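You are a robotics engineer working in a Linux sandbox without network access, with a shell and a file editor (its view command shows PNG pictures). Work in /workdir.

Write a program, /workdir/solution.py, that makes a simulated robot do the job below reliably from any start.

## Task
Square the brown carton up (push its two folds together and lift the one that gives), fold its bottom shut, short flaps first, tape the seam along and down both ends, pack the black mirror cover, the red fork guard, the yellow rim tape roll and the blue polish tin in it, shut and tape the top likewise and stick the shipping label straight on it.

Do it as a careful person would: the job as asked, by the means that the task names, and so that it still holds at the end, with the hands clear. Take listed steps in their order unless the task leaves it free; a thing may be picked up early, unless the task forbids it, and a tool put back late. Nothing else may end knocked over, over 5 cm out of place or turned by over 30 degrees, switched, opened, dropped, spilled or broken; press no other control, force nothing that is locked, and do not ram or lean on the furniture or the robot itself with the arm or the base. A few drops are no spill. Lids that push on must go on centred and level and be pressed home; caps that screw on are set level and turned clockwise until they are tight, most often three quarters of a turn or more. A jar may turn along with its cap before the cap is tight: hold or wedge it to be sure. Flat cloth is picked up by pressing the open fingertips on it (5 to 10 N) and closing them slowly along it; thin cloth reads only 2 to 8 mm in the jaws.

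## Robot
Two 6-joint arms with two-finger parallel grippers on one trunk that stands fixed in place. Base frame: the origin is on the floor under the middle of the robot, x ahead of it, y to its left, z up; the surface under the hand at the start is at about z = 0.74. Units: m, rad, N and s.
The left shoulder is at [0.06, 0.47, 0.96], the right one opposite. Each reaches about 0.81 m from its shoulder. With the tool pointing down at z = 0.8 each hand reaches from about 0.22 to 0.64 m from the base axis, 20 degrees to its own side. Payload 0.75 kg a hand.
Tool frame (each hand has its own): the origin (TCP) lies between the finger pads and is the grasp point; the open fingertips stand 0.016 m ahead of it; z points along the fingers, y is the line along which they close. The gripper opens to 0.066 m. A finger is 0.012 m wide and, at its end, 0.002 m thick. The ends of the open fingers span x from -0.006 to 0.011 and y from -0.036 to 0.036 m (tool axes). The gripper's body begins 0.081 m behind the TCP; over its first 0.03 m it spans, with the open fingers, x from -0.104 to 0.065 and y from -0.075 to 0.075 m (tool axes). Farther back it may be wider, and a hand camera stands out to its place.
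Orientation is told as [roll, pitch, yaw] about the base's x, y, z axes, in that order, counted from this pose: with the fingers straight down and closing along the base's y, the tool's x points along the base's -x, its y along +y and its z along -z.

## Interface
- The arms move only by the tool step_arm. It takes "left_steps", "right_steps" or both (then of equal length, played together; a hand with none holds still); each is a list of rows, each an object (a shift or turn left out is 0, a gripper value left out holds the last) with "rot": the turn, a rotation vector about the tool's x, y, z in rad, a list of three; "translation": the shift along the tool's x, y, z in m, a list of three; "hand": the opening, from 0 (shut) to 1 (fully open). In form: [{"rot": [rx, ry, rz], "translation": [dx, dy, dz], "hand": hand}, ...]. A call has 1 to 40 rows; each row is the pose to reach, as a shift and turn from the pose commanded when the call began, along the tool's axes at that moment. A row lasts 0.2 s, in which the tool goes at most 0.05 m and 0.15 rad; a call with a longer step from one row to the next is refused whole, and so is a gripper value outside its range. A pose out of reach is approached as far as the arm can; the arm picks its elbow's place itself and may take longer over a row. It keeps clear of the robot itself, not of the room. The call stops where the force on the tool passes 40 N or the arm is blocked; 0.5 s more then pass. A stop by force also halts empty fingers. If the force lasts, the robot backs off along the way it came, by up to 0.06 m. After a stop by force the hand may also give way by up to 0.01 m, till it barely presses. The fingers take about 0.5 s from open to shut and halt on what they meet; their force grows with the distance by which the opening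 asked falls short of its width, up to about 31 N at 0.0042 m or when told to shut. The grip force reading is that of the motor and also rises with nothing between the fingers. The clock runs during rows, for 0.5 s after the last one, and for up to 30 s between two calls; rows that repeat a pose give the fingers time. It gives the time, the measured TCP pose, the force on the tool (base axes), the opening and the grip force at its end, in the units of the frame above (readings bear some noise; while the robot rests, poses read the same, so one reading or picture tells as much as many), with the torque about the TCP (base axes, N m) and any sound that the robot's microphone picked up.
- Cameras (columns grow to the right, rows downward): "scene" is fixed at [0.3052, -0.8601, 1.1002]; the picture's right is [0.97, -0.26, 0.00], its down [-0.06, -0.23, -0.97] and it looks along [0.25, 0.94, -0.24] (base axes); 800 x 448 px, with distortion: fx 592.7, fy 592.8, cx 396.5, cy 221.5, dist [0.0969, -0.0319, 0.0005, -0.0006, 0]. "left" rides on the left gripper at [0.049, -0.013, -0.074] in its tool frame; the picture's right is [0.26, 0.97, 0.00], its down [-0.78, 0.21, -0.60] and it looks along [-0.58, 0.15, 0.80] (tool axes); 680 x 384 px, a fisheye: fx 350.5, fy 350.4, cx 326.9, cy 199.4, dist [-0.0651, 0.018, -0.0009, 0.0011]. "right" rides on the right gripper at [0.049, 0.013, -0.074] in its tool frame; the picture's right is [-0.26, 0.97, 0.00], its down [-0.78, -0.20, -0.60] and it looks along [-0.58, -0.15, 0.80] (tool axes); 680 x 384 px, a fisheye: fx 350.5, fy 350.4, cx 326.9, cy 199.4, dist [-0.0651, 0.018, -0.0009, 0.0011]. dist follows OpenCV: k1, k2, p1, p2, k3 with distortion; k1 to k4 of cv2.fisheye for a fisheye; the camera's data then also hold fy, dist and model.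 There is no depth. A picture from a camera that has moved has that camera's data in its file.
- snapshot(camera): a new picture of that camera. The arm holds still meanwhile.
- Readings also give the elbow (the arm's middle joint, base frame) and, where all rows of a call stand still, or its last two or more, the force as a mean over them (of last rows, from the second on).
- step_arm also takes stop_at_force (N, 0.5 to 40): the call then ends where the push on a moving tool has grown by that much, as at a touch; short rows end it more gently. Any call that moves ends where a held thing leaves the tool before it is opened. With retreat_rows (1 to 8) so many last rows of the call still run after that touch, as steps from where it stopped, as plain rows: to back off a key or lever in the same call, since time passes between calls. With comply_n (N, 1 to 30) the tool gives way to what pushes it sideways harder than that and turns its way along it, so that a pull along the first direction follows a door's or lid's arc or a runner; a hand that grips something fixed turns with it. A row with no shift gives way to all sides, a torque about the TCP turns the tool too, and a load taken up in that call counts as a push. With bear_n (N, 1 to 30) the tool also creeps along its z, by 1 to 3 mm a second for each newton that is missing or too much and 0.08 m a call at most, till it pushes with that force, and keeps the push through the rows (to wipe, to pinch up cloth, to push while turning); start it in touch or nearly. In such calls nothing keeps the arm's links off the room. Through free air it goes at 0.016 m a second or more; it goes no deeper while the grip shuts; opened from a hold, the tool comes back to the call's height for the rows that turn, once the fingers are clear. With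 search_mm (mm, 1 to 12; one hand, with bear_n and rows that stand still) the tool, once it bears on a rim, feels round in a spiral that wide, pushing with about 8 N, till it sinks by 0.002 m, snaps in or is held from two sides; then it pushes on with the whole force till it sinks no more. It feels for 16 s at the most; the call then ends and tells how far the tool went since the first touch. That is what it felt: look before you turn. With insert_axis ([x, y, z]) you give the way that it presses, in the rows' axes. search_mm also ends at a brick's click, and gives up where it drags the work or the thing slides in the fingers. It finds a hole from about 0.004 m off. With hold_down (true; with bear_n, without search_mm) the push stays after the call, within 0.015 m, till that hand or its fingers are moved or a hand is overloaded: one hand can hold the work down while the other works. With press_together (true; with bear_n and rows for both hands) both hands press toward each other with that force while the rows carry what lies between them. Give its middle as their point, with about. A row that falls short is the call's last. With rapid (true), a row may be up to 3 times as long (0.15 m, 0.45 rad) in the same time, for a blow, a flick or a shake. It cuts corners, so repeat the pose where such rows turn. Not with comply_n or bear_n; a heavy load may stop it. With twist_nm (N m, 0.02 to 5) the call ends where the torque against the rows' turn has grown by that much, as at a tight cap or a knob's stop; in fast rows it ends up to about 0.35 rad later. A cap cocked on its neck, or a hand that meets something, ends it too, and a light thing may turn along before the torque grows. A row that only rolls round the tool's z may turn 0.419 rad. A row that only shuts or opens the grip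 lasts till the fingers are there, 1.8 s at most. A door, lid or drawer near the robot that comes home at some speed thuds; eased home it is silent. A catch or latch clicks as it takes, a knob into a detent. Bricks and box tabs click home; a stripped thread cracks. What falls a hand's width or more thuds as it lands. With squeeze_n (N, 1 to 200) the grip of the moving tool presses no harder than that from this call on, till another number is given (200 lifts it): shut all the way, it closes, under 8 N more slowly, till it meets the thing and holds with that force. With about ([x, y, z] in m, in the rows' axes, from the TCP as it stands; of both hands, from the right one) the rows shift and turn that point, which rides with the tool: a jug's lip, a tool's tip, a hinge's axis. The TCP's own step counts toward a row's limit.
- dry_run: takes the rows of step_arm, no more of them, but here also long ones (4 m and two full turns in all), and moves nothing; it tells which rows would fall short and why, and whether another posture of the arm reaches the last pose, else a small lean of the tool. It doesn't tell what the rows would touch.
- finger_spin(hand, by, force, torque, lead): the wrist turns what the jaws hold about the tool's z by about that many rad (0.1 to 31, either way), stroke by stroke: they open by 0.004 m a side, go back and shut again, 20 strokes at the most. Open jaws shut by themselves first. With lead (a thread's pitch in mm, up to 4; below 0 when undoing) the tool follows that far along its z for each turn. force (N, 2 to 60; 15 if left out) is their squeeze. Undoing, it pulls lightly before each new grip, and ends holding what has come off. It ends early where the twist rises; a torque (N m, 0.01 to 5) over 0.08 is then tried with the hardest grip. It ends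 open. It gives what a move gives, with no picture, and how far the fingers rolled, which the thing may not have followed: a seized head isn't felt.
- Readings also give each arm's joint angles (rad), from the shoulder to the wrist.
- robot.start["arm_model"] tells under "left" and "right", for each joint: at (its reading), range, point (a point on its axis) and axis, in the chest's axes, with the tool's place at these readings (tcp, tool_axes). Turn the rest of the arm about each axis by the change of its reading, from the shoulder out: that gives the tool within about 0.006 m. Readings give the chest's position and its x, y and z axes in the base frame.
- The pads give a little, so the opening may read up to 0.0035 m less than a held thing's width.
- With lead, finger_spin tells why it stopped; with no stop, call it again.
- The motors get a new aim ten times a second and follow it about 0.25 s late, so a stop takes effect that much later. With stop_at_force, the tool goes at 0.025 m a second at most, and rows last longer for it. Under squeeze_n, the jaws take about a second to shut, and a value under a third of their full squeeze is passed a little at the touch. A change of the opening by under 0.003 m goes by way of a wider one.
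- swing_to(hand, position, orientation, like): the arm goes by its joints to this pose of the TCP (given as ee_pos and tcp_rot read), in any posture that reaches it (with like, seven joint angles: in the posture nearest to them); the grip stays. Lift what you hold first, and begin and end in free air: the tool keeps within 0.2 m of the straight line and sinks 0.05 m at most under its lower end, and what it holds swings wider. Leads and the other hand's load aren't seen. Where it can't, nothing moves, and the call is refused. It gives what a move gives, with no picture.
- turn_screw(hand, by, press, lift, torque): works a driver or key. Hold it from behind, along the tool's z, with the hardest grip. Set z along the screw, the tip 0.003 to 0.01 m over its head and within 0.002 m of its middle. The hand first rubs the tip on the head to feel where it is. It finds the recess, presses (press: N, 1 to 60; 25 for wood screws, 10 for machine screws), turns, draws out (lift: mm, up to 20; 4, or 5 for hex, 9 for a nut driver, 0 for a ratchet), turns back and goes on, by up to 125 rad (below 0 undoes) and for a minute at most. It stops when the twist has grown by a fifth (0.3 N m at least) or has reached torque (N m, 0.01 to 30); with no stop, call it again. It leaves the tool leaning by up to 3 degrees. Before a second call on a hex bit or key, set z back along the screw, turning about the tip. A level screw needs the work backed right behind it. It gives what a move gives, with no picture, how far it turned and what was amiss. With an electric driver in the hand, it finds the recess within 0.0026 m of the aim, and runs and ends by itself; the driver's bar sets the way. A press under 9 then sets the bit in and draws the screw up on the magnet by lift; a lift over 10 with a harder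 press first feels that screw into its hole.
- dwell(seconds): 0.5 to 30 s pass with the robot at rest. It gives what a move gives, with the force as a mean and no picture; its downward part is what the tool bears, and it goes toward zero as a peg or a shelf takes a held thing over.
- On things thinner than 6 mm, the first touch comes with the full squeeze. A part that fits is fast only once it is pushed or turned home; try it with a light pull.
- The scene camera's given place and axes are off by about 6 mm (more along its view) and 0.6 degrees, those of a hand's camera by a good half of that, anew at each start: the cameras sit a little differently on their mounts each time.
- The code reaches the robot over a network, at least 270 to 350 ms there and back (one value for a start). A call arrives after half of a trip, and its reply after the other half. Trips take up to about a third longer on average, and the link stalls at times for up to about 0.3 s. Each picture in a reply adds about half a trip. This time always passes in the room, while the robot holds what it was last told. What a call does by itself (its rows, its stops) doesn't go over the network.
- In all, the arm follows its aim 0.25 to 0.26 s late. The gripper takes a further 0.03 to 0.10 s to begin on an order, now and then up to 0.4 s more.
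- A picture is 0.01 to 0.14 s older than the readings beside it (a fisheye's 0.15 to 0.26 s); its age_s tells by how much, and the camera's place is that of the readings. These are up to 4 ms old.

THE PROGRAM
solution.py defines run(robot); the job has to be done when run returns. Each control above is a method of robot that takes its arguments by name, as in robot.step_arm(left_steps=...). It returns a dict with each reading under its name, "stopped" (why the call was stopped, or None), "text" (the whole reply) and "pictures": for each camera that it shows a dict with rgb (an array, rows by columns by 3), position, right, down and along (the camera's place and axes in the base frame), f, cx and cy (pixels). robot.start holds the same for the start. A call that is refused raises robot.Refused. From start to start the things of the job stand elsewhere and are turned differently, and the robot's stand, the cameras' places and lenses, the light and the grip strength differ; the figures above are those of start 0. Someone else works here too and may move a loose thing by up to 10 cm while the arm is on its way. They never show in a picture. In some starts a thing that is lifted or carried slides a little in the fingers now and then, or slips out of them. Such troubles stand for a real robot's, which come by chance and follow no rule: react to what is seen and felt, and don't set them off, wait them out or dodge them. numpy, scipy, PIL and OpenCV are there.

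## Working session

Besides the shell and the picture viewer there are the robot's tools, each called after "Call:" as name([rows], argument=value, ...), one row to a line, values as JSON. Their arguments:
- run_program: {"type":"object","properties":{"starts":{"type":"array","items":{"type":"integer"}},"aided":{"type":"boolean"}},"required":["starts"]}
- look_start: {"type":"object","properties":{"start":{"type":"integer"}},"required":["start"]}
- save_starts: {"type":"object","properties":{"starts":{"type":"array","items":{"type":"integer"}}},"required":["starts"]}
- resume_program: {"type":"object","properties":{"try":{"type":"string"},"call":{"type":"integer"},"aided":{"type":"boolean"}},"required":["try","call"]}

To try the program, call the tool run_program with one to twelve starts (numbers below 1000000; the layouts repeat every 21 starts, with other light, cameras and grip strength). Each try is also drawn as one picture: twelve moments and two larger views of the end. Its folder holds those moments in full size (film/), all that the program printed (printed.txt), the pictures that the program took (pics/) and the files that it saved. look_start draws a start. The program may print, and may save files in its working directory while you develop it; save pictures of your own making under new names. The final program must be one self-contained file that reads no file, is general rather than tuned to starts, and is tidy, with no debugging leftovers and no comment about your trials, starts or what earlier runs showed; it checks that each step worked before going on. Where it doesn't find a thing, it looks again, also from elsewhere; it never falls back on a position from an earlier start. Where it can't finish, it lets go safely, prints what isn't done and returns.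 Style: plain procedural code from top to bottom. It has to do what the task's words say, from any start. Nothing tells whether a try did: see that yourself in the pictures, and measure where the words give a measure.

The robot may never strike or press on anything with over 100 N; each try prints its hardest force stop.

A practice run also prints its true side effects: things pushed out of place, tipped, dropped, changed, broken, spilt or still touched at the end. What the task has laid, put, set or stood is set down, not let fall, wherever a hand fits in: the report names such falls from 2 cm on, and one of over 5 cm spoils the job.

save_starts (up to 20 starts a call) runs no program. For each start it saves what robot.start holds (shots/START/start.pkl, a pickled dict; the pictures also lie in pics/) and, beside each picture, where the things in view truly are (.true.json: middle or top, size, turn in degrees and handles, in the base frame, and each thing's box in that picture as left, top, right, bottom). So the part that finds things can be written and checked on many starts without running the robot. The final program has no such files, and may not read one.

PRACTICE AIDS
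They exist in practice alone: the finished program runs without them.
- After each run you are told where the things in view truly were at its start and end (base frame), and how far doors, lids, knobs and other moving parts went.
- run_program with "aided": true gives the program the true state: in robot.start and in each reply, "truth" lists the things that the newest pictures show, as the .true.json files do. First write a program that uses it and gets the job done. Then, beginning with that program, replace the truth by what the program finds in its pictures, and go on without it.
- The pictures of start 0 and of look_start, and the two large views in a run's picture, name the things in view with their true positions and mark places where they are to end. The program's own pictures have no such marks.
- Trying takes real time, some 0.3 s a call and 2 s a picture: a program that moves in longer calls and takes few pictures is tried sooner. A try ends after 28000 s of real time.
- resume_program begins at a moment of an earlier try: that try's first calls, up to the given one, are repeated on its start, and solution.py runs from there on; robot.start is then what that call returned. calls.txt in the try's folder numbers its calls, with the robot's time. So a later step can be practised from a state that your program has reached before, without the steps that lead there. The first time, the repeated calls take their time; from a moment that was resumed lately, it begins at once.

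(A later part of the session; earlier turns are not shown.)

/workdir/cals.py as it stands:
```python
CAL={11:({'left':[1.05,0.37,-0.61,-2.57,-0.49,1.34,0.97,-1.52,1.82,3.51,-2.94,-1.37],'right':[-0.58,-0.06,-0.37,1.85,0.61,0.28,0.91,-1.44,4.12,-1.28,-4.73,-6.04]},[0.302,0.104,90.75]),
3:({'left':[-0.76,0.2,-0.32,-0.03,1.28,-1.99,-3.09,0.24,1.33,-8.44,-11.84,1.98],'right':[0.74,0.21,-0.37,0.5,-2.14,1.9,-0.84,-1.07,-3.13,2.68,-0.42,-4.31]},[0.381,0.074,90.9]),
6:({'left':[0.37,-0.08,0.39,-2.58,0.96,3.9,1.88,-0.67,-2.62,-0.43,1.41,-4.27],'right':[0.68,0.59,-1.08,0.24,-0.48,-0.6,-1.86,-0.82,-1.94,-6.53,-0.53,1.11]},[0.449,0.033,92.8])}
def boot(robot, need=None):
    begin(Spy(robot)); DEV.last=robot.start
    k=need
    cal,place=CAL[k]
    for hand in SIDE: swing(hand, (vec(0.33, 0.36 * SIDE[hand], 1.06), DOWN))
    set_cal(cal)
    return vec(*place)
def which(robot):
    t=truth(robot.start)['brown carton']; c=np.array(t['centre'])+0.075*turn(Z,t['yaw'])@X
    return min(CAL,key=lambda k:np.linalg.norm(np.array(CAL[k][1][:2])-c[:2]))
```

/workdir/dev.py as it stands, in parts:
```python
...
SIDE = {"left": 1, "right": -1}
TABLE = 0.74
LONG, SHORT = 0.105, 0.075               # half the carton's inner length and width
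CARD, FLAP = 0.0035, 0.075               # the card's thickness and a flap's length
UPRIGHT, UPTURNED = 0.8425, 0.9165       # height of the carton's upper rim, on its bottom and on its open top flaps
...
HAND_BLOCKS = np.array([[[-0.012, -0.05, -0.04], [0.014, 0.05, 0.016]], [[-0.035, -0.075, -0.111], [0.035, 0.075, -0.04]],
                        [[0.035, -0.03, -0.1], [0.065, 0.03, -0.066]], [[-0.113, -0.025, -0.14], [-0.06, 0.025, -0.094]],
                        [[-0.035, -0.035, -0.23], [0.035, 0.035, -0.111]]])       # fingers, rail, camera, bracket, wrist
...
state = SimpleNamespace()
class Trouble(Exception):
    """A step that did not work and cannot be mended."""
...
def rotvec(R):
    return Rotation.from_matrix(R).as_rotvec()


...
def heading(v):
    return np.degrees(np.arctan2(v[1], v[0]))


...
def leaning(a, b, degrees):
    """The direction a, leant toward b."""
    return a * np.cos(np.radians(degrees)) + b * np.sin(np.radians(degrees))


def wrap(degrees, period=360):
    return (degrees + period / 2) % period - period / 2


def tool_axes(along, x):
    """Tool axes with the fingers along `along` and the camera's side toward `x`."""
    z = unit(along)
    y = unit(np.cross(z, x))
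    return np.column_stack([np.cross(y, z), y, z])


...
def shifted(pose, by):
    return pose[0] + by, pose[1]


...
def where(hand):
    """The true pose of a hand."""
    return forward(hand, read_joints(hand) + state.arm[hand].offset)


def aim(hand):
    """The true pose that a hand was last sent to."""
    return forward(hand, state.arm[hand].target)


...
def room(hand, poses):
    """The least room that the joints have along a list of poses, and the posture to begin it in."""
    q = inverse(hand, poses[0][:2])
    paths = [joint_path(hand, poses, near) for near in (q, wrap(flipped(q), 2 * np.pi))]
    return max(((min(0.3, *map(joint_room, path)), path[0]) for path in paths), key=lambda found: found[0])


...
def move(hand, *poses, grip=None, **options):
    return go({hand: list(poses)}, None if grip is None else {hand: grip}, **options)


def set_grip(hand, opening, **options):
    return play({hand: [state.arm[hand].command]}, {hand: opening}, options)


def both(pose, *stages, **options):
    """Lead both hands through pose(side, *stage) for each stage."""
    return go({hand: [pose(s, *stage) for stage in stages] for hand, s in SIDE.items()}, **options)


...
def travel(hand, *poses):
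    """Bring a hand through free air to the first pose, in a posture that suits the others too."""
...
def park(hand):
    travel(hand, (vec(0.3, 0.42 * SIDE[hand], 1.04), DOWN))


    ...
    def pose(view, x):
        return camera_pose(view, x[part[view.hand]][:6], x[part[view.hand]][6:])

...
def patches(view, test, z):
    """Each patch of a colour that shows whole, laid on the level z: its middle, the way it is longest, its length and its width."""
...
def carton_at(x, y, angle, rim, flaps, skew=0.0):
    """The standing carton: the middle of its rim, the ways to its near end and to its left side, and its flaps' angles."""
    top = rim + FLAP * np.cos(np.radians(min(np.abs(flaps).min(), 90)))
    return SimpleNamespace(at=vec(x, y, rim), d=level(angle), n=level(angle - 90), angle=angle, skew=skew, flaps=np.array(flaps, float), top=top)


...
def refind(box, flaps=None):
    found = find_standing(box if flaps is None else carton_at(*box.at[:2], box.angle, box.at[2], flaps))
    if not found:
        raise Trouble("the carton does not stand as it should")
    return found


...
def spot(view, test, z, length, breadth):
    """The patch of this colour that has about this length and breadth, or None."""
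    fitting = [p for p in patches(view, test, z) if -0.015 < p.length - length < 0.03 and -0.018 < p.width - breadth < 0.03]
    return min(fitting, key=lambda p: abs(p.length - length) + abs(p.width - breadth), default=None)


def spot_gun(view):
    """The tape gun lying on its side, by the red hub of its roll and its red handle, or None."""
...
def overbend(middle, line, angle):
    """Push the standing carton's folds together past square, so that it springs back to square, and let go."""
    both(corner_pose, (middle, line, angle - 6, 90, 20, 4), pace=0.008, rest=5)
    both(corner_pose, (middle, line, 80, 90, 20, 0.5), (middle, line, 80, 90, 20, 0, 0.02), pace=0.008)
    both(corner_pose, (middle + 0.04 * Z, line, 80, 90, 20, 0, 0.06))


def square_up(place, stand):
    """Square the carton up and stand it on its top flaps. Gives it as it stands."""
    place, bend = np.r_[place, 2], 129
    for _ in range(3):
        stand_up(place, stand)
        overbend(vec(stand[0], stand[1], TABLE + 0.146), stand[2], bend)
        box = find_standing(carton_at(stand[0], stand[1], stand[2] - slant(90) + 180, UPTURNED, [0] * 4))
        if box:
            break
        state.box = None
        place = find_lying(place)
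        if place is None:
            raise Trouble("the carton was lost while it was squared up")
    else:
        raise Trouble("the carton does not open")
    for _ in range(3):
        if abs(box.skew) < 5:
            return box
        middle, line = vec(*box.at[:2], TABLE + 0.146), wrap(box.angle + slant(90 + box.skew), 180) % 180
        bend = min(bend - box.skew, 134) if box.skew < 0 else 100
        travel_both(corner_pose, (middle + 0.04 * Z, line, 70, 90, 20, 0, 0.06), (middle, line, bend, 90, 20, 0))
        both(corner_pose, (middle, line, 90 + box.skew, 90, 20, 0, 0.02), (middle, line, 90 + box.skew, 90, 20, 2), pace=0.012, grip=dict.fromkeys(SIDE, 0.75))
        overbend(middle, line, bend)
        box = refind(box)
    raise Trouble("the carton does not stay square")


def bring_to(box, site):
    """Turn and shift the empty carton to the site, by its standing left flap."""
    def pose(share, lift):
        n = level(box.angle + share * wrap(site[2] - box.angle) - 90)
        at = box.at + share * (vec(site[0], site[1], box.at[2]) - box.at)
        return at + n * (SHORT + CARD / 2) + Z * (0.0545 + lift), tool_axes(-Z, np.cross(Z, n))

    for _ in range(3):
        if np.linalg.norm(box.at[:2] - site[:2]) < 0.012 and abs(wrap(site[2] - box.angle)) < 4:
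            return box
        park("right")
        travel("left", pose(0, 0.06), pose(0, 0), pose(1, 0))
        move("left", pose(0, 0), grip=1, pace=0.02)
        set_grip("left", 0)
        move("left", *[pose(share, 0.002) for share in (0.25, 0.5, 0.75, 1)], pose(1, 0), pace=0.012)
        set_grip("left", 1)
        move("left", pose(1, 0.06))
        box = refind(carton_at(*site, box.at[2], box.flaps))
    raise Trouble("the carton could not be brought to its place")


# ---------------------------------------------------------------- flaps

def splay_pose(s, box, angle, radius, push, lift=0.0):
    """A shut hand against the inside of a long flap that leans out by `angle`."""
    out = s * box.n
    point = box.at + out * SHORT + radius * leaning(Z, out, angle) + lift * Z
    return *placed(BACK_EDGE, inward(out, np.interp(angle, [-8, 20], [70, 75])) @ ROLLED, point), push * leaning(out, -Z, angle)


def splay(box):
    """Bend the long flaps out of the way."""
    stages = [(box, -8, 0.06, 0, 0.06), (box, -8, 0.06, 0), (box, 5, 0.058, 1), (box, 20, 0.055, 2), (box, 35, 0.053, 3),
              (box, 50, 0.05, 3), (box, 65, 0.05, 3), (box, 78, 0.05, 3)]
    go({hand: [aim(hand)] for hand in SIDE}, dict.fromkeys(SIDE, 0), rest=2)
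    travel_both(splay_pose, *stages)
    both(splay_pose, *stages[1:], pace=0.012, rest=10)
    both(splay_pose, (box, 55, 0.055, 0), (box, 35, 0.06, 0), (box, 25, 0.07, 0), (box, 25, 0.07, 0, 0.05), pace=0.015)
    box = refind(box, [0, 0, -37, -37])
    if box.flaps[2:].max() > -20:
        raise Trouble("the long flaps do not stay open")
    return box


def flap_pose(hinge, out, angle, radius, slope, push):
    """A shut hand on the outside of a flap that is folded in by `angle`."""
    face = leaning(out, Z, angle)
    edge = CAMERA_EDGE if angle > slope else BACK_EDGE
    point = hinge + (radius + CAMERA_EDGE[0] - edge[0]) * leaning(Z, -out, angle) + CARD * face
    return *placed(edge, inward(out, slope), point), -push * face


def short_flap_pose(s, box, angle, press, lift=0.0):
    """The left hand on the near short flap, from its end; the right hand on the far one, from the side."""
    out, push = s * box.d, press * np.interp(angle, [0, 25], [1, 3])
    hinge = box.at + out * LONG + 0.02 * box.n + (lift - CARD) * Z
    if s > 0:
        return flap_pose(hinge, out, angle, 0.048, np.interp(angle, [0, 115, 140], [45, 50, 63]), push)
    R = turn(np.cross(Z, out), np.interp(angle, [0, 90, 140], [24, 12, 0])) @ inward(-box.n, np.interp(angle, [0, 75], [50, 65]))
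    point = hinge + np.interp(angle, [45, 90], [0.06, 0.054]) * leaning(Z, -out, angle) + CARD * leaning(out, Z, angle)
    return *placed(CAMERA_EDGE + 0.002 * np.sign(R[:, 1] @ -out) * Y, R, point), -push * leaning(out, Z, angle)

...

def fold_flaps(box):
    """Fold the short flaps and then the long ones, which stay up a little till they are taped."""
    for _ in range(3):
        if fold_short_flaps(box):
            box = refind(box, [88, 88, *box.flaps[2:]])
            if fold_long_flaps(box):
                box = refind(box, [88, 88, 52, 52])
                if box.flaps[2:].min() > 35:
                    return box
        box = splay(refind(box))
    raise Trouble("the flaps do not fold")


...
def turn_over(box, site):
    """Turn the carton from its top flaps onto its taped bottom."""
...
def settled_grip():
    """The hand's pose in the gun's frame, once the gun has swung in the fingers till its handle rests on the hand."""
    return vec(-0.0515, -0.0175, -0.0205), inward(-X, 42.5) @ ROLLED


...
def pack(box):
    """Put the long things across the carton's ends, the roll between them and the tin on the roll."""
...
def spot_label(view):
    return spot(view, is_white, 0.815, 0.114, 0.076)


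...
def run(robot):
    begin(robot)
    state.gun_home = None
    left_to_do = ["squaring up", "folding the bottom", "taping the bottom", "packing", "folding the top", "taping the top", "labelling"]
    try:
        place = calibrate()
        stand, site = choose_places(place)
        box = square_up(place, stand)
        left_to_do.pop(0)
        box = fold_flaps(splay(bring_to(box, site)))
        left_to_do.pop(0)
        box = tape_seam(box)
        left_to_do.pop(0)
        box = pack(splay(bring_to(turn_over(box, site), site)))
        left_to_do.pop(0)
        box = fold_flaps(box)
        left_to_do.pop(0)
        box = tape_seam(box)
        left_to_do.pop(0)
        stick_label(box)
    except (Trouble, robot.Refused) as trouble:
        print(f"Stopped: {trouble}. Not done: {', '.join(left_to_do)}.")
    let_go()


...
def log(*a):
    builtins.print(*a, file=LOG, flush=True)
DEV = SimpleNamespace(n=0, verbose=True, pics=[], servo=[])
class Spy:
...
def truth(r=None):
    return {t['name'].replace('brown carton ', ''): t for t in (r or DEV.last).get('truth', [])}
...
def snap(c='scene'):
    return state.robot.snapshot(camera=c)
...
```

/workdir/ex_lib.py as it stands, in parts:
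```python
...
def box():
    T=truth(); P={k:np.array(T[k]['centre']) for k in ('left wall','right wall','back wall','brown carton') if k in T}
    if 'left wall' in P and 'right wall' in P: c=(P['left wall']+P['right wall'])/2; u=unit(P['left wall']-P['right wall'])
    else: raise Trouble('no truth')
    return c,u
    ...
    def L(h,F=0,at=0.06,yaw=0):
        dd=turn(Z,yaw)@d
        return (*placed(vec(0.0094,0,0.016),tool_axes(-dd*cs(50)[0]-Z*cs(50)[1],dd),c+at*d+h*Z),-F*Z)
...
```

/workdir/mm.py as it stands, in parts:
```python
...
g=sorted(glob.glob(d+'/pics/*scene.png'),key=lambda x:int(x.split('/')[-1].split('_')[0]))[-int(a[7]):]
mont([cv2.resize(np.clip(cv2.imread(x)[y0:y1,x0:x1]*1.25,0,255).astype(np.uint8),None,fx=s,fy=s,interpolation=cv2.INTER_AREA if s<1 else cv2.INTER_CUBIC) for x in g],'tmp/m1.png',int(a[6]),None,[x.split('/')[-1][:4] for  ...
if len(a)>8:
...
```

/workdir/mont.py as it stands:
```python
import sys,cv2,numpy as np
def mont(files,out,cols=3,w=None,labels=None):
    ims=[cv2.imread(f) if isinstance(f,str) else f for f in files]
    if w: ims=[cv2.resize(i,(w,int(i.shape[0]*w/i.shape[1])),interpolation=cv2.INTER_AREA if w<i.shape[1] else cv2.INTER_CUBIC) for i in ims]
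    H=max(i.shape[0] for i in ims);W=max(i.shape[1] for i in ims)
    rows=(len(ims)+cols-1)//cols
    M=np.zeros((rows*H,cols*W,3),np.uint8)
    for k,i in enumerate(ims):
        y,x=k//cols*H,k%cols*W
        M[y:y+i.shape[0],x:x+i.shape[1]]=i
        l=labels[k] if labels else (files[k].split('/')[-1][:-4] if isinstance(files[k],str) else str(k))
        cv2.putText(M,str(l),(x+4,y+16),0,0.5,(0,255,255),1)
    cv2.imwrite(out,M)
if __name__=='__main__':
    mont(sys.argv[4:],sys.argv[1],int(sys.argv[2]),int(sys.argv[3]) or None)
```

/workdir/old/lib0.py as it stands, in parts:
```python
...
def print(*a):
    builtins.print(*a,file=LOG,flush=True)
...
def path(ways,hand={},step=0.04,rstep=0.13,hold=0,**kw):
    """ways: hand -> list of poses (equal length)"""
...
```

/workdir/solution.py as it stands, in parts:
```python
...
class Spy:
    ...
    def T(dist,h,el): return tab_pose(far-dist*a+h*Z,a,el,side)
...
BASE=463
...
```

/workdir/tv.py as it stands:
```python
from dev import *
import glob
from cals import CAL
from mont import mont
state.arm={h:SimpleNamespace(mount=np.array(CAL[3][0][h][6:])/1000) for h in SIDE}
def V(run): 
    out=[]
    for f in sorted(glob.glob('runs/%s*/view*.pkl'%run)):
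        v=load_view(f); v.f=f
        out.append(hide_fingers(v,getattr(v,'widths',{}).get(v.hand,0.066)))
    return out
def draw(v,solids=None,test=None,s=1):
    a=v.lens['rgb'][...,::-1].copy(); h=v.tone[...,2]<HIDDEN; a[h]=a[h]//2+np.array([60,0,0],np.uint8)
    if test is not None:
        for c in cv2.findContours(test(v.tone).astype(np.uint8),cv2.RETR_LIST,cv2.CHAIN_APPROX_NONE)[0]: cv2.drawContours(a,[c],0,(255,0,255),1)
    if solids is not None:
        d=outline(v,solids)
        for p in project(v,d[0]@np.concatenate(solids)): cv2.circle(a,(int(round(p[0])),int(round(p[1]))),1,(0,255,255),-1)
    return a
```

```bash
cd /workdir; sed -i 's/cat dev.py cals.py ex_lib.py exp.py/cat dev.py trace.py exp.py/' mk
cat > trace.py <<'EOF'

# ================= DEV tracing
def _fmt(x):
    if isinstance(x,SimpleNamespace):
        if hasattr(x,'flaps'): return 'box(%s a%.1f sk%.1f fl%s)'%(x.at[:2].round(4),x.angle,x.skew,x.flaps.round().astype(int))
        if hasattr(x,'handle'): return 'gun(%s a%.1f)'%(x.at[:2].round(4),x.angle)
        if hasattr(x,'length'): return 'patch(%s h%.1f %.0fx%.0f)'%(x.at[:2].round(4),heading(x.along),x.length*1000,x.width*1000)
        return 'ns'
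    if isinstance(x,tuple): return '('+', '.join(map(_fmt,x))+')'
    if isinstance(x,np.ndarray): return str(x.round(4)).replace('\n','')
    if isinstance(x,float): return '%.3f'%x
    return str(x)[:80]
def _tr(words):
    out=[]
    for n,t in sorted(truth().items()):
        if not any(w in n for w in words) or 'leaflet' in n: continue
        if 'now' in t: out.append('%s %d'%(''.join(w[0] for w in n.split()).upper(),t['now']))
        else: out.append('%s %s y%.1f t%s'%(n.split()[-1],np.array(t.get('centre',t.get('top'))),t['yaw'],t.get('tilt')))
    return ', '.join(out)
DEV.depth=0
def trace(name,words=None,enter=False,snapshot=False):
    f=globals()[name]
    def g(*a,**k):
        if enter: log('  '*DEV.depth+'> #%d t%.0f %s'%(BASE+DEV.n,DEV.last.get('t',0),name), *[x for x in a if isinstance(x,str)])
        DEV.depth+=1
        try: r=f(*a,**k)
        finally: DEV.depth-=1
        if snapshot and getattr(DEV,'snaps',0): snap()
        log('  '*DEV.depth+'< #%d %s = %s'%(BASE+DEV.n,name,_fmt(r)), '| '+_tr(words) if words else '')
        return r
    globals()[name]=g
BOX=('wall','flap','carton')
for _n in ('square_up','bring_to','splay','fold_flaps','tape_seam','turn_over','pack','stick_label','lay_tape','take_gun','pack_one','let_go'): trace(_n,enter=True)
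for _n in ('calibrate','find_standing','find_lying','fit_lying'): trace(_n,BOX)
for _n in ('choose_places','stand_up','overbend','fold_short_flaps','fold_long_flaps','is_taped','shows_tape','still_there','take_label','return_gun','fit_shape'): trace(_n)
trace('seek',('gun','cover','guard','roll','tin','label')); 
_sight_gun=sight_gun
def sight_gun(frame):
    r=_sight_gun(frame); t=truth().get('tape gun') or next((t for n,t in truth().items() if 'gun' in n),None)
    if r: log('      held',(r[0]*1000).round(1),'rot',np.degrees(rotvec(r[1]@settled_grip()[1].T)).round(1), t and {k:t[k] for k in t if k in ('centre','yaw','tilt','axes')})
    return r
_go=go
def go(ways,*a,**k):
    r=_go(ways,*a,**k)
    if not r or max(map(lag,ways))>0.008: log('  '*DEV.depth+'  ~ #%d'%(BASE+DEV.n),r,' '.join('%s e%s F%s'%(h[0].upper(),((where(h)[0]-aim(h)[0])*1000).round().astype(int),np.round(state.reply[h+'_ft_force']).astype(int)) for h in ways))
    return r
_choose=choose_places
def choose_places(place):
    state.site=_choose(place); return state.site
whole=run
EOF
cat > exp.py <<'EOF'
def run(robot):
    DEV.last=robot.start; DEV.snaps=0
    whole(Spy(robot))
EOF
./mk; python3 - <<'EOF'
import json,glob
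for f in glob.glob('/workdir/shots/3/pics/*scene.true.json'): print(open(f).read()[:1800])
EOF
```

```text
{"time_s": 0.0, "things": [{"name": "brown carton", "centre": [0.38, 0.145, 0.742], "size": [0.21, 0.101, 0.004], "yaw": -90.0, "tilt": 0, "foot_top_z": [0.74, 0.743]}, {"name": "black mirror cover", "centre": [0.309, 0.455, 0.755], "size": [0.102, 0.049, 0.03], "yaw": -99.0, "tilt": 0, "foot_top_z": [0.74, 0.77], "box": [289, 242, 315, 267]}, {"name": "brown carton inside", "top": [0.335, 0.145, 0.818], "size": [0.198, 0.138], "yaw": -90.0}, {"name": "red fork guard", "centre": [0.476, 0.427, 0.753], "size": [0.13, 0.042, 0.025], "yaw": 81.0, "tilt": 0, "foot_top_z": [0.74, 0.765], "box": [374, 238, 395, 258]}, {"name": "yellow rim tape roll", "centre": [0.571, 0.298, 0.75], "size": [0.056, 0.056, 0.02], "yaw": 113.0, "tilt": 0, "foot_top_z": [0.74, 0.76], "box": [437, 257, 466, 275]}, {"name": "blue polish tin", "centre": [0.444, 0.308, 0.754], "size": [0.056, 0.056, 0.028], "yaw": 96.0, "tilt": 0, "foot_top_z": [0.74, 0.768], "box": [370, 256, 400, 279]}, {"name": "shipping label", "centre": [0.535, -0.185, 0.815], "size": [0.076, 0.114, 0.0], "yaw": -90.0, "tilt": 0, "foot_top_z": [0.814, 0.816], "box": [517, 309, 653, 348]}, {"name": "brown carton back bottom flap", "centre": [0.291, -0.005, 0.751], "handles": [[0.261, -0.039, 0.751]], "moves": "turns", "axis": [0.0, -1.0, 0.0], "pivot": [0.329, -0.005, 0.751], "now": 0.0, "shut_open": [90.0, 0.0], "box": [291, 312, 379, 384]}, {"name": "brown carton right bottom flap", "centre": [0.295, -0.035, 0.744], "handles": [[0.265, -0.011, 0.744]], "moves": "turns", "axis": [0.0, 1.0, -0.03], "pivot": [0.333, -0.035, 0.744], "now": -0.0, "shut_open": [90.0, 0.0], "box": [313, 376, 382, 387]}, {"name": "brown carton back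 wall", "centre": [0.38, -0.005, 0.751], "moves": "turns", "axis": [-1.0, 0.0, 0.0], "pivot": [0.38, -0.11
```

```bash
cd /workdir; for r in 02 03 04 05; do for d in runs/${r}*; do n=$(ls $d/view*.pkl 2>/dev/null | wc -l); [ $n -gt 0 ] && echo -n "$d:$n "; done; done; echo; for d in runs/00* runs/01*; do n=$(ls $d/view*.pkl 2>/dev/null | wc -l); [ $n -gt 0 ] && echo -n "$d:$n "; done; nproc; free -g | head -2
```

```text
runs/022_start3:2 runs/023_start3:4 runs/025_start3:2 runs/026_start3:4 runs/027_start3:4 runs/028_start3:9 runs/029_start3:11 runs/030_start3:18 runs/032_start3:18 runs/033_start3:28 runs/035_start3:30 runs/036_start3:33 runs/037_start3:3 runs/038_start3:24 runs/039_start3:22 runs/040_start3:1 runs/042_start3:2 runs/043_start3:17 runs/044_start3:9 runs/046_start3:23 runs/047_start3:1 runs/048_start3:1 runs/049_start3:1 runs/050_start3:26 runs/051_start3:2 runs/052_start3:9 runs/053_start3:12 
runs/014_start3:12 runs/017_start3:10 2
               total        used        free      shared  buff/cache   available
Mem:               3           0           3           0           0           3
```

Call:
run_program(starts=[3], aided=true)

```text
start 3: the program ran to its end; ended at 183 s after 95 calls; force stops 0; side effects: none; picture: runs/054_start3/film.png
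truly, at the start (base frame, m): brown carton middle [0.38, 0.145, 0.742], turned -90.0 degrees; black mirror cover middle [0.309, 0.455, 0.755], turned -99.0 degrees; brown carton inside top [0.335, 0.145, 0.818], turned -90.0 degrees; red fork guard middle [0.476, 0.427, 0.753], turned 81.0 degrees; yellow rim tape roll middle [0.571, 0.298, 0.75], turned 113.0 degrees; blue polish tin middle [0.444, 0.308, 0.754], turned 96.0 degrees; shipping label middle [0.535, -0.185, 0.815], turned -90.0 degrees; brown carton back bottom flap middle [0.291, -0.005, 0.751], turned to 0.0 degrees (shut 90.0, open 0.0); brown carton right bottom flap middle [0.295, -0.035, 0.744], turned to -0.0 degrees (shut 90.0, open 0.0); brown carton back wall middle [0.38, -0.005, 0.751], turned to 178.0 degrees (shut 90.0, open 0.0); brown carton right wall middle [0.38, -0.035, 0.744], turned to 2.0 degrees (shut 90.0, open 0.0); brown carton front bottom flap middle [0.291, 0.145, 0.742], turned to 0.0 degrees (shut 90.0, open 0.0); brown carton left bottom flap middle [0.295, 0.175, 0.748], turned to 0.0 degrees (shut 90.0, open 0.0); brown carton back top flap middle [0.469, -0.005, 0.751], turned to 0.0 degrees (shut 90.0, open 0.0); brown carton right top flap middle [0.465, -0.035, 0.744], turned to -0.0 degrees (shut 90.0, open 0.0); brown carton left wall middle [0.38, 0.175, 0.748], turned to 2.0 degrees (shut 90.0, open 0.0)
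truly, at the end (base frame, m): brown carton middle [0.423, 0.09, 0.866], turned 153.0 degrees; black mirror cover middle [0.309, 0.455, 0.755], turned -99.0 degrees; brown carton inside top [0.388, 0.021, 0.911], turned 153.0 degrees; red fork guard middle [0.476, 0.427, 0.753], turned 81.0 degrees; yellow rim tape roll middle [0.571, 0.298, 0.75], turned 113.0 degrees; blue polish tin middle [0.444, 0.308, 0.754], turned 96.0 degrees; shipping label middle [0.535, -0.185, 0.815], turned -90.0 degrees; red tape gun middle [0.364, -0.271, 0.769], turned 10.0 degrees; red tail lamp middle [0.391, -0.604, 0.76], turned -90.0 degrees; red tail lens middle [0.233, -0.615, 0.752], turned -90.0 degrees; brown carton right bottom flap middle [0.283, 0.077, 0.951], turned to 0.3 degrees (shut 90.0, open 0.0); brown carton front bottom flap middle [0.429, 0.1, 0.953], turned to -18.1 degrees (shut 90.0, open 0.0); red lamp lead middle [0.325, -0.658, 0.761]; brown carton back bottom flap middle [0.32, -0.058, 0.944], turned to -44.4 degrees (shut 90.0, open 0.0); brown carton right wall middle [0.283, 0.077, 0.866], turned to 80.8 degrees (shut 90.0, open 0.0); lead board middle [0.417, -0.642, 0.749], turned -90.0 degrees
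truly, parts that move: brown carton back bottom flap turns from 90 (shut) to 0 (open) degrees: 0 at the start, -83.1 to 0 on the way, -44.4 at the end; brown carton right bottom flap turns from 90 (shut) to 0 (open) degrees: -0 at the start, -0 to 0.3 on the way, 0.3 at the end; brown carton back wall turns from 90 (shut) to 0 (open) degrees: 178 at the start, 49.8 to 178 on the way, 99.2 at the end; brown carton right wall turns from 90 (shut) to 0 (open) degrees: 2 at the start, 2 to 130.2 on the way, 80.8 at the end; brown carton front bottom flap turns from 90 (shut) to 0 (open) degrees: 0 at the start, -35.1 to 1 on the way, -18.1 at the end; brown carton left bottom flap turns from 90 (shut) to 0 (open) degrees: 0 at the start, 0 to 0 on the way, 0 at the end; brown carton back top flap turns from 90 (shut) to 0 (open) degrees: 0 at the start, -1.6 to 0.2 on the way, -1.2 at the end; brown carton right top flap turns from 90 (shut) to 0 (open) degrees: -0 at the start, -0 to -0 on the way, -0 at the end
Stopped: the long flaps do not stay open. Not done: folding the bottom, taping the bottom, packing, folding the top, taping the top, labelling.
```

```bash
cd /workdir; ./lg 260
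```

```text
/workdir/runs/054_start3
< #35 calibrate = [ 0.382  0.074 91.167] | carton [0.38  0.145 0.742] y-90.0 t0, LW 2
< #35 choose_places = ([ 0.36  0.02 90.  ], [  0.362  -0.02  158.   ]) 
> #35 t63 square_up
      < #40 fit_shape = ([ 0.381  0.073 91.161  2.417], 0.807) 
    < #40 fit_lying = [ 0.381  0.073 91.161  2.417] | carton [0.38  0.145 0.742] y-90.0 t0, RW 2
  < #45 stand_up = True 
  < #48 overbend = None 
    < #57 fit_shape = ([  0.358   0.022 235.111  -2.476  -1.563   2.298   0.697   0.637], 0.793) 
  < #57 find_standing = box([0.358 0.022] a235.1 sk-2.5 fl[-2  2  1  1]) | carton [0.295 0.064 0.866] y-126.0 t90, FBF 1, RW 87
< #57 square_up = box([0.358 0.022] a235.1 sk-2.5 fl[-2  2  1  1]) 
> #57 t0 bring_to
    < #69 fit_shape = ([  0.352  -0.013 157.949  -9.99   -0.57   -0.122   0.045  -1.502], 0.921) 
  < #69 find_standing = box([ 0.352 -0.013] a157.9 sk-10.0 fl[-1  0  0 -2]) | carton [0.391 0.047 0.866] y157.0 t90, RW 80
    < #81 fit_shape = ([  0.362  -0.014 157.832 -11.117  -0.462  -0.104   0.296  -1.492], 0.908) 
  < #81 find_standing = box([ 0.362 -0.014] a157.8 sk-11.1 fl[ 0  0  0 -1]) | carton [0.402 0.045 0.866] y157.0 t90, RW 78
< #81 bring_to = box([ 0.362 -0.014] a157.8 sk-11.1 fl[ 0  0  0 -1]) 
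> #81 t0 splay
    ~ #85 True L e[-11 -12   4] F[-2 -5  9] R e[0 1 2] F[1 2 5]
    < #91 fit_shape = ([  0.38    0.031 153.999  -9.109  -0.774   0.617 -18.798 -38.435], 0.820) 
  < #91 find_standing = box([0.38  0.031] a154.0 sk-9.1 fl[ -1   1 -19 -38]) | BBF -44, carton [0.423 0.09  0.866] y153.0 t90, FBF -18, RW 80
> #91 t0 let_go
< #95 let_go = None 
Stopped: the long flaps do not stay open. Not done: folding the bottom, taping the bottom, packing, folding the top, taping the top, labelling.
```

View /workdir/runs/054_start3/film.png

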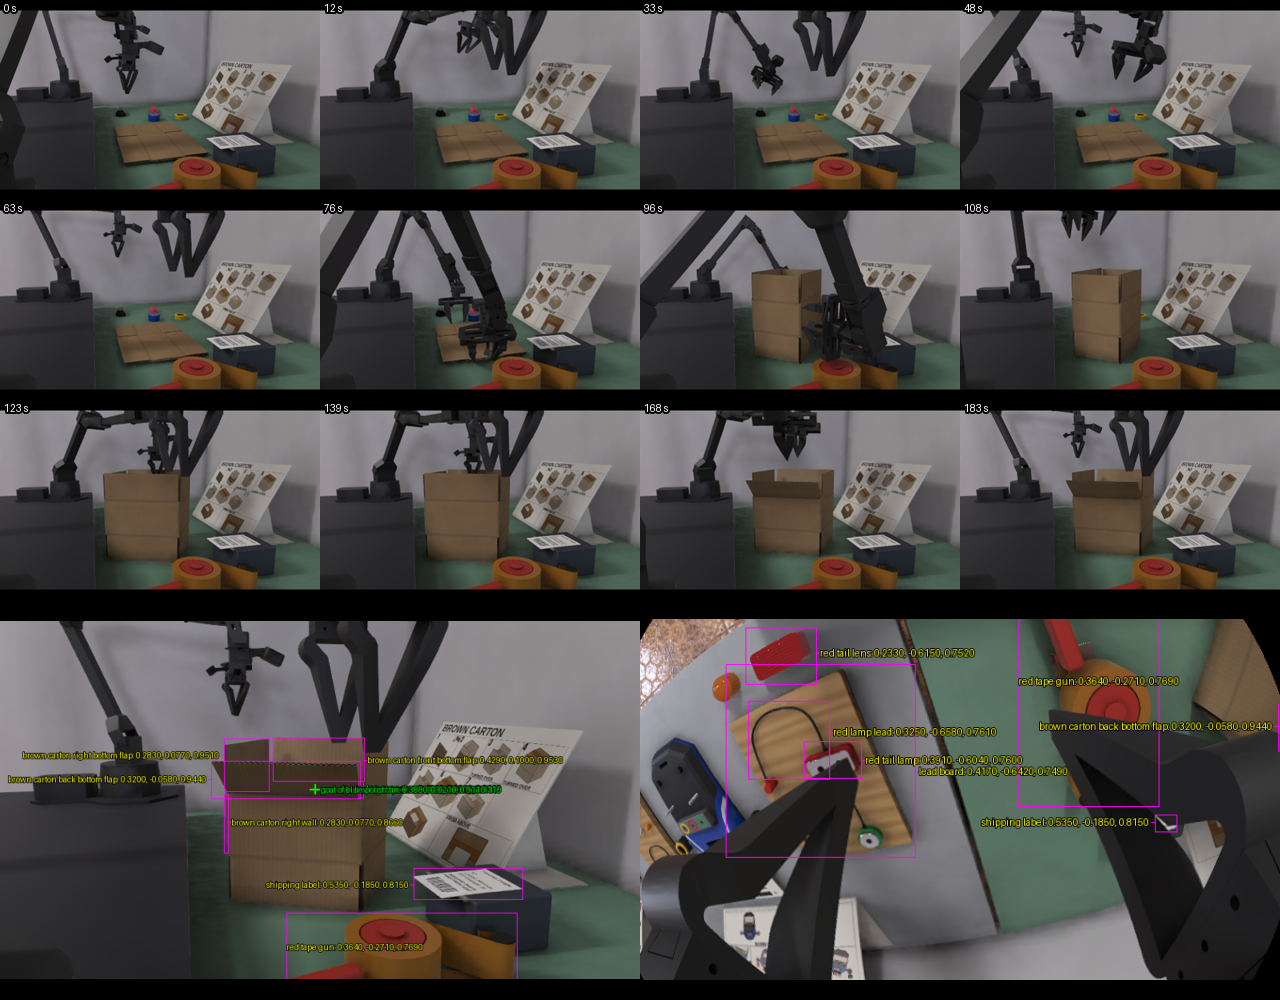

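```bash
cd /workdir; ls -l --time-style=full-iso runs/054_start3 | awk '{print $7,$9}' | sort | sed -n '2,4p;$p'; ls -l --time-style=full-iso solution.py | awk '{print $7}'; cat runs/054_start3/calls.txt | cut -c1-110 | sed -n '36,96p'; cat exp_splay.py
```

```text
00:00:00.000000000 calls.txt
00:00:00.000000000 film.png
21:35:57.132147745 solution.py
21:39:38.441367539 film
21:35:12.689379474
36 68.4 s swing_to
37 70.6 s swing_to
38 72.2 s step_arm
39 72.6 s snapshot
40 73.1 s snapshot
41 76.3 s step_arm
42 79.6 s step_arm
43 81.8 s step_arm
44 88.1 s step_arm
45 90.0 s step_arm
46 92.8 s step_arm
47 95.9 s step_arm
48 97.2 s step_arm
49 98.6 s step_arm
50 101.0 s swing_to
51 102.5 s step_arm
52 103.9 s step_arm
53 106.3 s swing_to
54 107.7 s step_arm
55 109.3 s step_arm
56 109.7 s snapshot
57 110.2 s snapshot
58 112.7 s swing_to
59 115.5 s swing_to
60 116.9 s step_arm
61 118.3 s step_arm
62 123.4 s step_arm
63 124.8 s step_arm
64 126.1 s step_arm
65 128.1 s swing_to
66 129.8 s swing_to
67 131.3 s step_arm
68 131.6 s snapshot
69 132.1 s snapshot
70 134.2 s swing_to
71 136.1 s swing_to
72 137.6 s step_arm
73 139.0 s step_arm
74 141.0 s step_arm
75 142.6 s step_arm
76 143.9 s step_arm
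77 145.9 s swing_to
78 147.6 s swing_to
79 149.1 s step_arm
80 149.4 s snapshot
81 149.9 s snapshot
82 152.2 s step_arm
83 154.9 s swing_to
84 158.4 s swing_to
85 164.7 s step_arm
86 167.6 s step_arm
87 170.3 s swing_to
88 173.7 s swing_to
89 175.5 s step_arm
90 175.8 s snapshot
91 176.4 s snapshot
92 178.0 s step_arm
93 179.8 s swing_to
94 180.8 s step_arm
95 182.6 s swing_to
def run(robot):
    resume(robot)
    c,d,n=upbox(); log(c,heading(d))
    def S(*a,**k): return both(splay_pose,c,n,*a,**k)
    def up(P,h): return {k:shifted(v,h*Z) for k,v in P.items()}
    P=[up(S(-8,0.06,70),0.07),S(-8,0.06,70),S(5,0.058,72,1),S(20,0.055,75,2),S(35,0.053,75,3),S(50,0.05,75,3),S(65,0.05,75,3),S(78,0.05,75,3)]
    for h in SIDE: move(h,shifted(aim(h),0.06*Z),grip=0)
    for h in SIDE: swing(h,*[p[h] for p in P])
    W=('carton','top flap')
    G('in',P[1],what=W,pace=0.015)
    G('35',*P[2:5],what=W,pace=0.012); G('78',*P[5:],what=W,pace=0.012,rest=10)
    G('free',S(55,0.055,75),S(35,0.06,75),S(25,0.07,75),up(S(25,0.07,75),0.06),what=W,pace=0.015)
    park('right')
    for p in ((0.33,0.42,0.95),(0.45,0.33,0.95)):
        move('left',(vec(*p),turn(Y,25)@DOWN),grip=1,rest=1); look('left')
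    log(truth())
```

```bash
cd /workdir; for d in runs/*; do echo -n "$(basename $d) $(stat -c %y $d/film | cut -c9-19) $(tail -1 $d/calls.txt | cut -d' ' -f1,2) | "; done; echo
```

```text
002_start1   | 003_start16 23 15:33:51 19 23.3 | 004_start18 23 15:37:03 26 43.0 | 005_start6 23 15:40:27 25 29.9 | 006_start3 23 15:42:42 23 31.0 | 007_start4 23 15:46:09 58 101.6 | 007_start6 23 15:46:12 58 109.2 | 008_start3 23 15:50:07 20 26.4 | 009_start11 23 16:01:31 59 99.3 | 009_start3 23 16:01:39 59 101.4 | 009_start6 23 16:01:39 59 100.8 | 010_start6 23 16:27:11 30 59.3 | 011_start6 23 16:30:33 32 59.3 | 012_start6 23 16:34:53 26 62.6 | 013_start11 23 16:40:45 82 252.4 | 013_start6 23 16:40:46 79 249.8 | 014_start3 23 17:14:45 30 56.7 | 014_start6 23 17:14:42 23 54.5 | 015_start11 23 17:17:20 9 14.3 | 015_start6 23 17:17:50 24 32.5 | 016_start11 23 17:21:23 62 76.7 | 016_start3 23 17:21:13 54 73.3 | 017_start3 23 17:26:41 39 58.1 | 017_start6 23 17:25:58 23 52.7 | 018_start3 23 17:31:30 50 72.4 | 019_start3 23 17:36:59 33 52.7 | 020_start3 23 17:41:50 55 108.9 | 021_start3 23 17:45:59 51 68.2 | 022_start3 23 17:53:53 78 109.6 | 023_start3 23 17:58:36 105 171.1 | 024_start3 23 18:04:22 83 145.6 | 025_start3 23 18:11:01 84 236.4 | 026_start3 23 18:20:23 121 321.6 | 027_start3 23 18:24:21 122 314.5 | 028_start3 23 18:29:14 161 367.5 | 029_start3 23 18:32:33 153 346.0 | 030_start3 23 18:37:43 192 390.7 | 031_start3 23 18:39:20 154 346.5 | 032_start3 23 18:42:22 193 391.3 | 033_start3 23 18:48:19 244 449.1 | 034_start3 23 18:58:27 96 262.8 | 035_start3 23 19:13:25 199 414.3 | 036_start3 23 19:19:35 219 428.4 | 037_start3 23 19:23:19 232 453.4 | 038_start3 23 19:28:41 234 450.7 | 039_start3 23 19:32:39 230 443.8 | 040_start3 23 19:43:59 263 494.8 | 041_start3 23 19:49:45 263 493.4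 | 042_start3 23 19:53:22 280 526.0 | 043_start3 23 19:59:37 342 633.1 | 044_start3 23 20:05:58 350 684.5 | 045_start3 23 20:13:03 367 741.5 | 046_start3 23 20:20:47 436 850.4 | 047_start3 23 20:38:42 307 582.3 | 048_start3 23 20:48:05 349 616.8 | 049_start3 23 20:54:36 274 526.9 | 050_start3 23 21:03:40 441 859.6 | 051_start3 23 21:09:21 445 868.1 | 052_start3 23 21:13:56 463 878.6 | 053_start3 23 21:18:01 502 919.7 | 054_start3 23 21:39:38 95 182.6 | stat: cannot statx 'runs/002_start1/film': No such file or directory
tail: cannot open 'runs/002_start1/calls.txt' for reading: No such file or directory
```

```bash
cd /workdir; python3 - <<'EOF'
import re
p='src/d_steps.py'; s=open(p).read()
a=s.index('def bring_to(box, site):'); b=s.index('def flap_pose(')
new='''# ---------------------------------------------------------------- flaps

def pinch_pose(s, box, angle, lift=0.0):
    """A hand astride the left or right long flap, which leans out by `angle`."""
    out = s * box.n
    up = leaning(Z, out, angle)
    return box.at + out * SHORT + s * 0.04 * box.d + CARD / 2 * leaning(out, -Z, angle) + (0.0545 + lift) * up, tool_axes(-up, box.d)


def on_way_to(box, site, share):
    at = box.at[:2] + share * (site[:2] - box.at[:2])
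    return carton_at(*at, box.angle + share * wrap(site[2] - box.angle), box.at[2], box.flaps)


def turn_to(box, site):
    """Turn the empty carton to the site's heading, by its standing left flap."""
    for _ in range(3):
        if abs(wrap(site[2] - box.angle)) < 12:
            return box
        way = [pinch_pose(1, on_way_to(box, site, share), 0, 0.002) for share in np.linspace(0, 1, 5)]
        park("right")
        travel("left", pinch_pose(1, box, 0, 0.06), *way)
        move("left", pinch_pose(1, box, 0), grip=1, pace=0.02)
        set_grip("left", 0)
        move("left", *way, shifted(way[-1], -0.002 * Z), pace=0.012)
        set_grip("left", 1)
        move("left", shifted(way[-1], 0.06 * Z))
        box = refind(on_way_to(box, site, 1))
    raise Trouble("the carton could not be turned")


def splay(box, site):
    """Pinch both long flaps, bring the carton to the site and bend them out of the way."""
    for _ in range(3):
        def held(s, lift):
            return pinch_pose(s, box, np.clip(-box.flaps[2 + (s < 0)], -12, 45), lift)

        there = on_way_to(box, site, 1)
        for hand, s in SIDE.items():
            travel(hand, held(s, 0.06), held(s, 0), pinch_pose(s, there, 70))
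        both(held, (0.05,), grip=dict.fromkeys(SIDE, 1), rest=1)
        both(held, (0,), pace=0.02)
        go({hand: [aim(hand)] for hand in SIDE}, dict.fromkeys(SIDE, 0), rest=3)
        both(pinch_pose, *[(there, angle) for angle in range(10, 71, 15) if angle > -box.flaps[2:].max()], (there, 70), pace=0.012, rest=15)
        both(pinch_pose, (there, 55), (there, 40), pace=0.012)
        both(pinch_pose, (there, 40), grip=dict.fromkeys(SIDE, 0.6), rest=2)
        both(pinch_pose, (there, 40, 0.06))
        box = refind(there, [*box.flaps[:2], -38, -38])
        if box.flaps[2:].max() < -25 and np.linalg.norm(box.at[:2] - site[:2]) < 0.015:
            return box
    raise Trouble("the long flaps do not stay open")


'''
s=s[:a].rstrip('\n')+'\n\n\n'+new+s[b:]
s=s.replace('''    both(corner_pose, (middle, line, angle - 6, 90, 20, 4), pace=0.008, rest=5)
''','''    both(corner_pose, (middle, line, angle - 6, 90, 20, 4), pace=0.008)
    state.robot.dwell(seconds=15)
''').replace("np.r_[place, 2], 129","np.r_[place, 2], 135").replace("if abs(box.skew) < 5:","if -5 < box.skew < 12:").replace("bend = min(bend - box.skew, 134) if box.skew < 0 else 100","bend = 137 if box.skew < 0 else 70")
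s=s.replace("def fold_flaps(box):","def fold_flaps(box, site):").replace("box = splay(refind(box))","box = splay(refind(box), site)")
open(p,'w').write(s)
p='src/g_run.py'; s=open(p).read()
s=s.replace("fold_flaps(splay(bring_to(box, site)))","fold_flaps(splay(turn_to(box, site), site), site)").replace("pack(splay(bring_to(turn_over(box, site), site)))","pack(splay(turn_to(turn_over(box, site), site), site))").replace("fold_flaps(box)","fold_flaps(box, site)")
open(p,'w').write(s)
EOF
sed -i "s/'bring_to'/'turn_to'/" trace.py; ./mk; cat > tmp/t.py <<'EOF'
import sys; sys.path.insert(0,'/workdir')
from dev import *
for rim in (UPRIGHT,UPTURNED):
  for site in ((0.362,-0.02,158),(0.37,0,155),(0.355,-0.03,158)):
    box=carton_at(*site,rim,[0]*4)
    for h,s in SIDE.items():
        P=[pinch_pose(s,box,0,0.06)]+[pinch_pose(s,box,a) for a in range(0,71,10)]+[pinch_pose(s,box,40,0.06)]
        r,q=room(h,P); p,R=P[-2]
        C=np.array([c for lo,hi in HAND_BLOCKS for c in product(*zip(lo,hi))])@R.T+p
        print(rim,site,h,round(r,2),q.round(2),'lowest',C[C[:,2].argmin()].round(3),'minx',C[C[:,0].argmin()].round(3))
EOF
python3 tmp/t.py
```

```text
0.8425 (0.362, -0.02, 158) left 0.3 [0.94 0.52 1.16 0.   1.46 0.56] lowest [0.429 0.158 0.803] minx [0.332 0.185 0.91 ]
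0.8425 (0.362, -0.02, 158) right 0.3 [0.86 0.44 1.29 0.   1.41 1.25] lowest [ 0.36  -0.224  0.803] minx [ 0.234 -0.351  0.905]
0.8425 (0.37, 0, 155) left 0.3 [0.9  0.49 1.22 0.   1.44 0.46] lowest [0.446 0.174 0.803] minx [0.35  0.206 0.91 ]
0.8425 (0.37, 0, 155) right 0.3 [0.89 0.51 1.19 0.   1.45 1.32] lowest [ 0.358 -0.204  0.803] minx [ 0.225 -0.324  0.905]
0.8425 (0.355, -0.03, 158) left 0.3 [0.97 0.54 1.13 0.   1.47 0.58] lowest [0.422 0.148 0.803] minx [0.325 0.175 0.91 ]
0.8425 (0.355, -0.03, 158) right 0.3 [0.86 0.4  1.36 0.   1.38 1.25] lowest [ 0.353 -0.234  0.803] minx [ 0.227 -0.361  0.905]
0.9165 (0.362, -0.02, 158) left 0.3 [0.94 0.53 0.91 0.   1.71 0.56] lowest [0.429 0.158 0.877] minx [0.332 0.185 0.984]
0.9165 (0.362, -0.02, 158) right 0.3 [0.86 0.43 1.07 0.   1.65 1.25] lowest [ 0.36  -0.224  0.877] minx [ 0.234 -0.351  0.979]
0.9165 (0.37, 0, 155) left 0.3 [0.9  0.49 0.97 0.   1.68 0.46] lowest [0.446 0.174 0.877] minx [0.35  0.206 0.984]
0.9165 (0.37, 0, 155) right 0.3 [0.89 0.51 0.94 0.   1.7  1.32] lowest [ 0.358 -0.204  0.877] minx [ 0.225 -0.324  0.979]
0.9165 (0.355, -0.03, 158) left 0.3 [0.97 0.55 0.87 0.   1.72 0.58] lowest [0.422 0.148 0.877] minx [0.325 0.175 0.984]
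0.9165 (0.355, -0.03, 158) right 0.3 [0.86 0.38 1.14 0.   1.62 1.25] lowest [ 0.353 -0.234  0.877] minx [ 0.227 -0.361  0.979]
```

```bash
cd /workdir; cat > tmp/t2.py <<'EOF'
import sys; sys.path.insert(0,'/workdir')
from tv import *
vs=V('054')
TT={}
for v in vs: TT.update(v.T)
print({k:(t['centre'],t['yaw']) for k,t in TT.items() if any(w in k for w in ('gun','cover','guard','roll','tin','label'))})
G=[('cover',is_black,(0.102,0.049,0.03)),('guard',is_red,(0.13,0.042,0.025)),('roll',is_yellow,(0.056,0.056,0.02)),('tin',is_blue,(0.056,0.056,0.028))]
def f(p): return '%s h%.0f %.0fx%.0f'%(p.at[:2].round(3),heading(p.along),p.length*1000,p.width*1000)
for v in vs[16:]:
    o=[]
    for n,t,s in G:
        p=spot(v,t,TABLE+s[2]/2,*s[:2])
        if p: o.append(n+' '+f(p))
    g=spot_gun(v)
    if g: o.append('gun %s %.1f'%(g.at.round(3),g.angle))
    l=spot_label(v)
    if l: o.append('label '+f(l))
    print(v.f[-7:-4],v.hand,o)
print('--- other')
for r in ('042','043','044','051','052'):
  for v in V(r):
    o=[]
    for n,t,s in G:
        p=spot(v,t,TABLE+s[2]/2,*s[:2])
        if p: o.append(n+' '+f(p))
    g=spot_gun(v)
    if g: o.append('gun %s %.1f'%(g.at.round(3),g.angle))
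    l=spot_label(v)
    if l: o.append('label '+f(l))
    if o: print(r,v.f[-7:-4],v.hand,v.pose[0].round(2),o)
EOF
python3 tmp/t2.py 2>&1 | cut -c1-260
```

```text
{'black mirror cover': ([0.309, 0.455, 0.755], -99.0), 'red fork guard': ([0.476, 0.427, 0.753], 81.0), 'yellow rim tape roll': ([0.571, 0.298, 0.75], 113.0), 'blue polish tin': ([0.444, 0.308, 0.754], 96.0), 'shipping label': ([0.535, -0.185, 0.815], -90.0), 
039 left []
040 right []
056 left ['roll [0.568 0.306] h20 69x57', 'tin [0.442 0.316] h5 65x56']
057 right ['cover [0.307 0.45 ] h82 126x56']
068 left ['roll [0.568 0.307] h16 71x56', 'tin [0.442 0.317] h12 66x55']
069 right []
080 left ['roll [0.567 0.308] h7 69x56', 'tin [0.443 0.314] h50 63x57']
081 right []
090 left ['roll [0.568 0.308] h6 69x56', 'tin [0.442 0.316] h4 65x56']
091 right ['cover [0.298 0.465] h70 103x33']
--- other
042 015 left [0.32 0.41 1.03] ['cover [0.308 0.459] h83 100x55', 'guard [0.469 0.436] h83 134x41']
042 017 left [0.44 0.32 1.03] ['roll [0.571 0.304] h12 64x57', 'tin [0.443 0.313] h12 57x57']
043 007 left [0.3  0.51 1.02] ['roll [0.571 0.305] h142 78x58', 'tin [0.458 0.307] h84 65x39']
043 062 left [0.33 0.07 1.02] ['roll [ 0.272 -0.084] h126 63x45']
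044 054 left [0.35 0.05 1.05] ['guard [ 0.436 -0.037] h74 135x35', 'tin [ 0.369 -0.057] h171 65x63']
051 008 right [ 0.47 -0.19  0.98] ['cover [ 0.429 -0.268] h119 87x35', 'label [ 0.541 -0.176] h1 116x80']
052 027 left [0.5  0.05 1.02] ['guard [ 0.268 -0.323] h6 132x33']
```

```bash
cd /workdir; cat > tmp/t3.py <<'EOF'
import sys; sys.path.insert(0,'/workdir')
from tv import *
def f(p): return '%s h%.0f %.0fx%.0f'%(p.at[:2].round(3),heading(p.along),p.length*1000,p.width*1000)
ims=[];L=[]
for r in ('054','017_start3','028','035','051'):
  for v in V(r):
    g=[t for n,t in v.T.items() if 'gun' in n]
    if g and g[0]['centre'][2]<0.78 and v.hand=='right':
        s=spot_gun(v)
        print(r,v.f[-7:-4],v.pose[0].round(2),g[0]['centre'],g[0]['yaw'],'->',s and (s.at.round(3),round(s.angle,1)),[f(p) for p in patches(v,is_red,0.794) if p.at[1]>-0.45],[f(p) for p in patches(v,is_red,0.769) if p.at[1]>-0.45])
        ims.append(draw(v,None,is_red)); L.append(r+' '+v.f[-7:-4])
mont(ims[:6],'tmp/m1.png',2,None,L[:6])
EOF
python3 tmp/t3.py 2>&1 | cut -c1-300 | head -30
```

```text
054 005 [ 0.37 -0.35  1.15] [0.364, -0.271, 0.769] 10.0 -> None [] []
054 008 [ 0.36 -0.2   1.15] [0.364, -0.271, 0.769] 10.0 -> None ['[ 0.393 -0.266] h111 69x69'] ['[ 0.395 -0.271] h111 74x73']
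054 024 [ 0.22 -0.08  0.98] [0.364, -0.271, 0.769] 10.0 -> None ['[0.416 0.379] h86 129x32'] ['[0.441 0.439] h86 146x37']
054 032 [ 0.22 -0.16  0.94] [0.364, -0.271, 0.769] 10.0 -> None ['[0.379 0.27 ] h87 88x26'] ['[0.406 0.345] h87 104x30']
054 034 [ 0.29 -0.25  0.9 ] [0.364, -0.271, 0.769] 10.0 -> None [] []
054 040 [ 0.36 -0.2   0.85] [0.364, -0.271, 0.769] 10.0 -> None [] []
054 091 [ 0.26 -0.24  1.18] [0.364, -0.271, 0.769] 10.0 -> None ['[ 0.406 -0.25 ] h169 69x69'] ['[ 0.416 -0.25 ] h169 73x73']
028 010 [ 0.32 -0.3   1.07] [0.364, -0.271, 0.769] 10.0 -> None [] []
035 007 [ 0.36 -0.3   0.85] [0.365, -0.274, 0.769] 12.0 -> None [] []
051 008 [ 0.47 -0.19  0.98] [0.375, -0.284, 0.769] 6.0 -> None ['[ 0.417 -0.262] h164 72x66'] ['[ 0.41  -0.273] h164 82x76']
```

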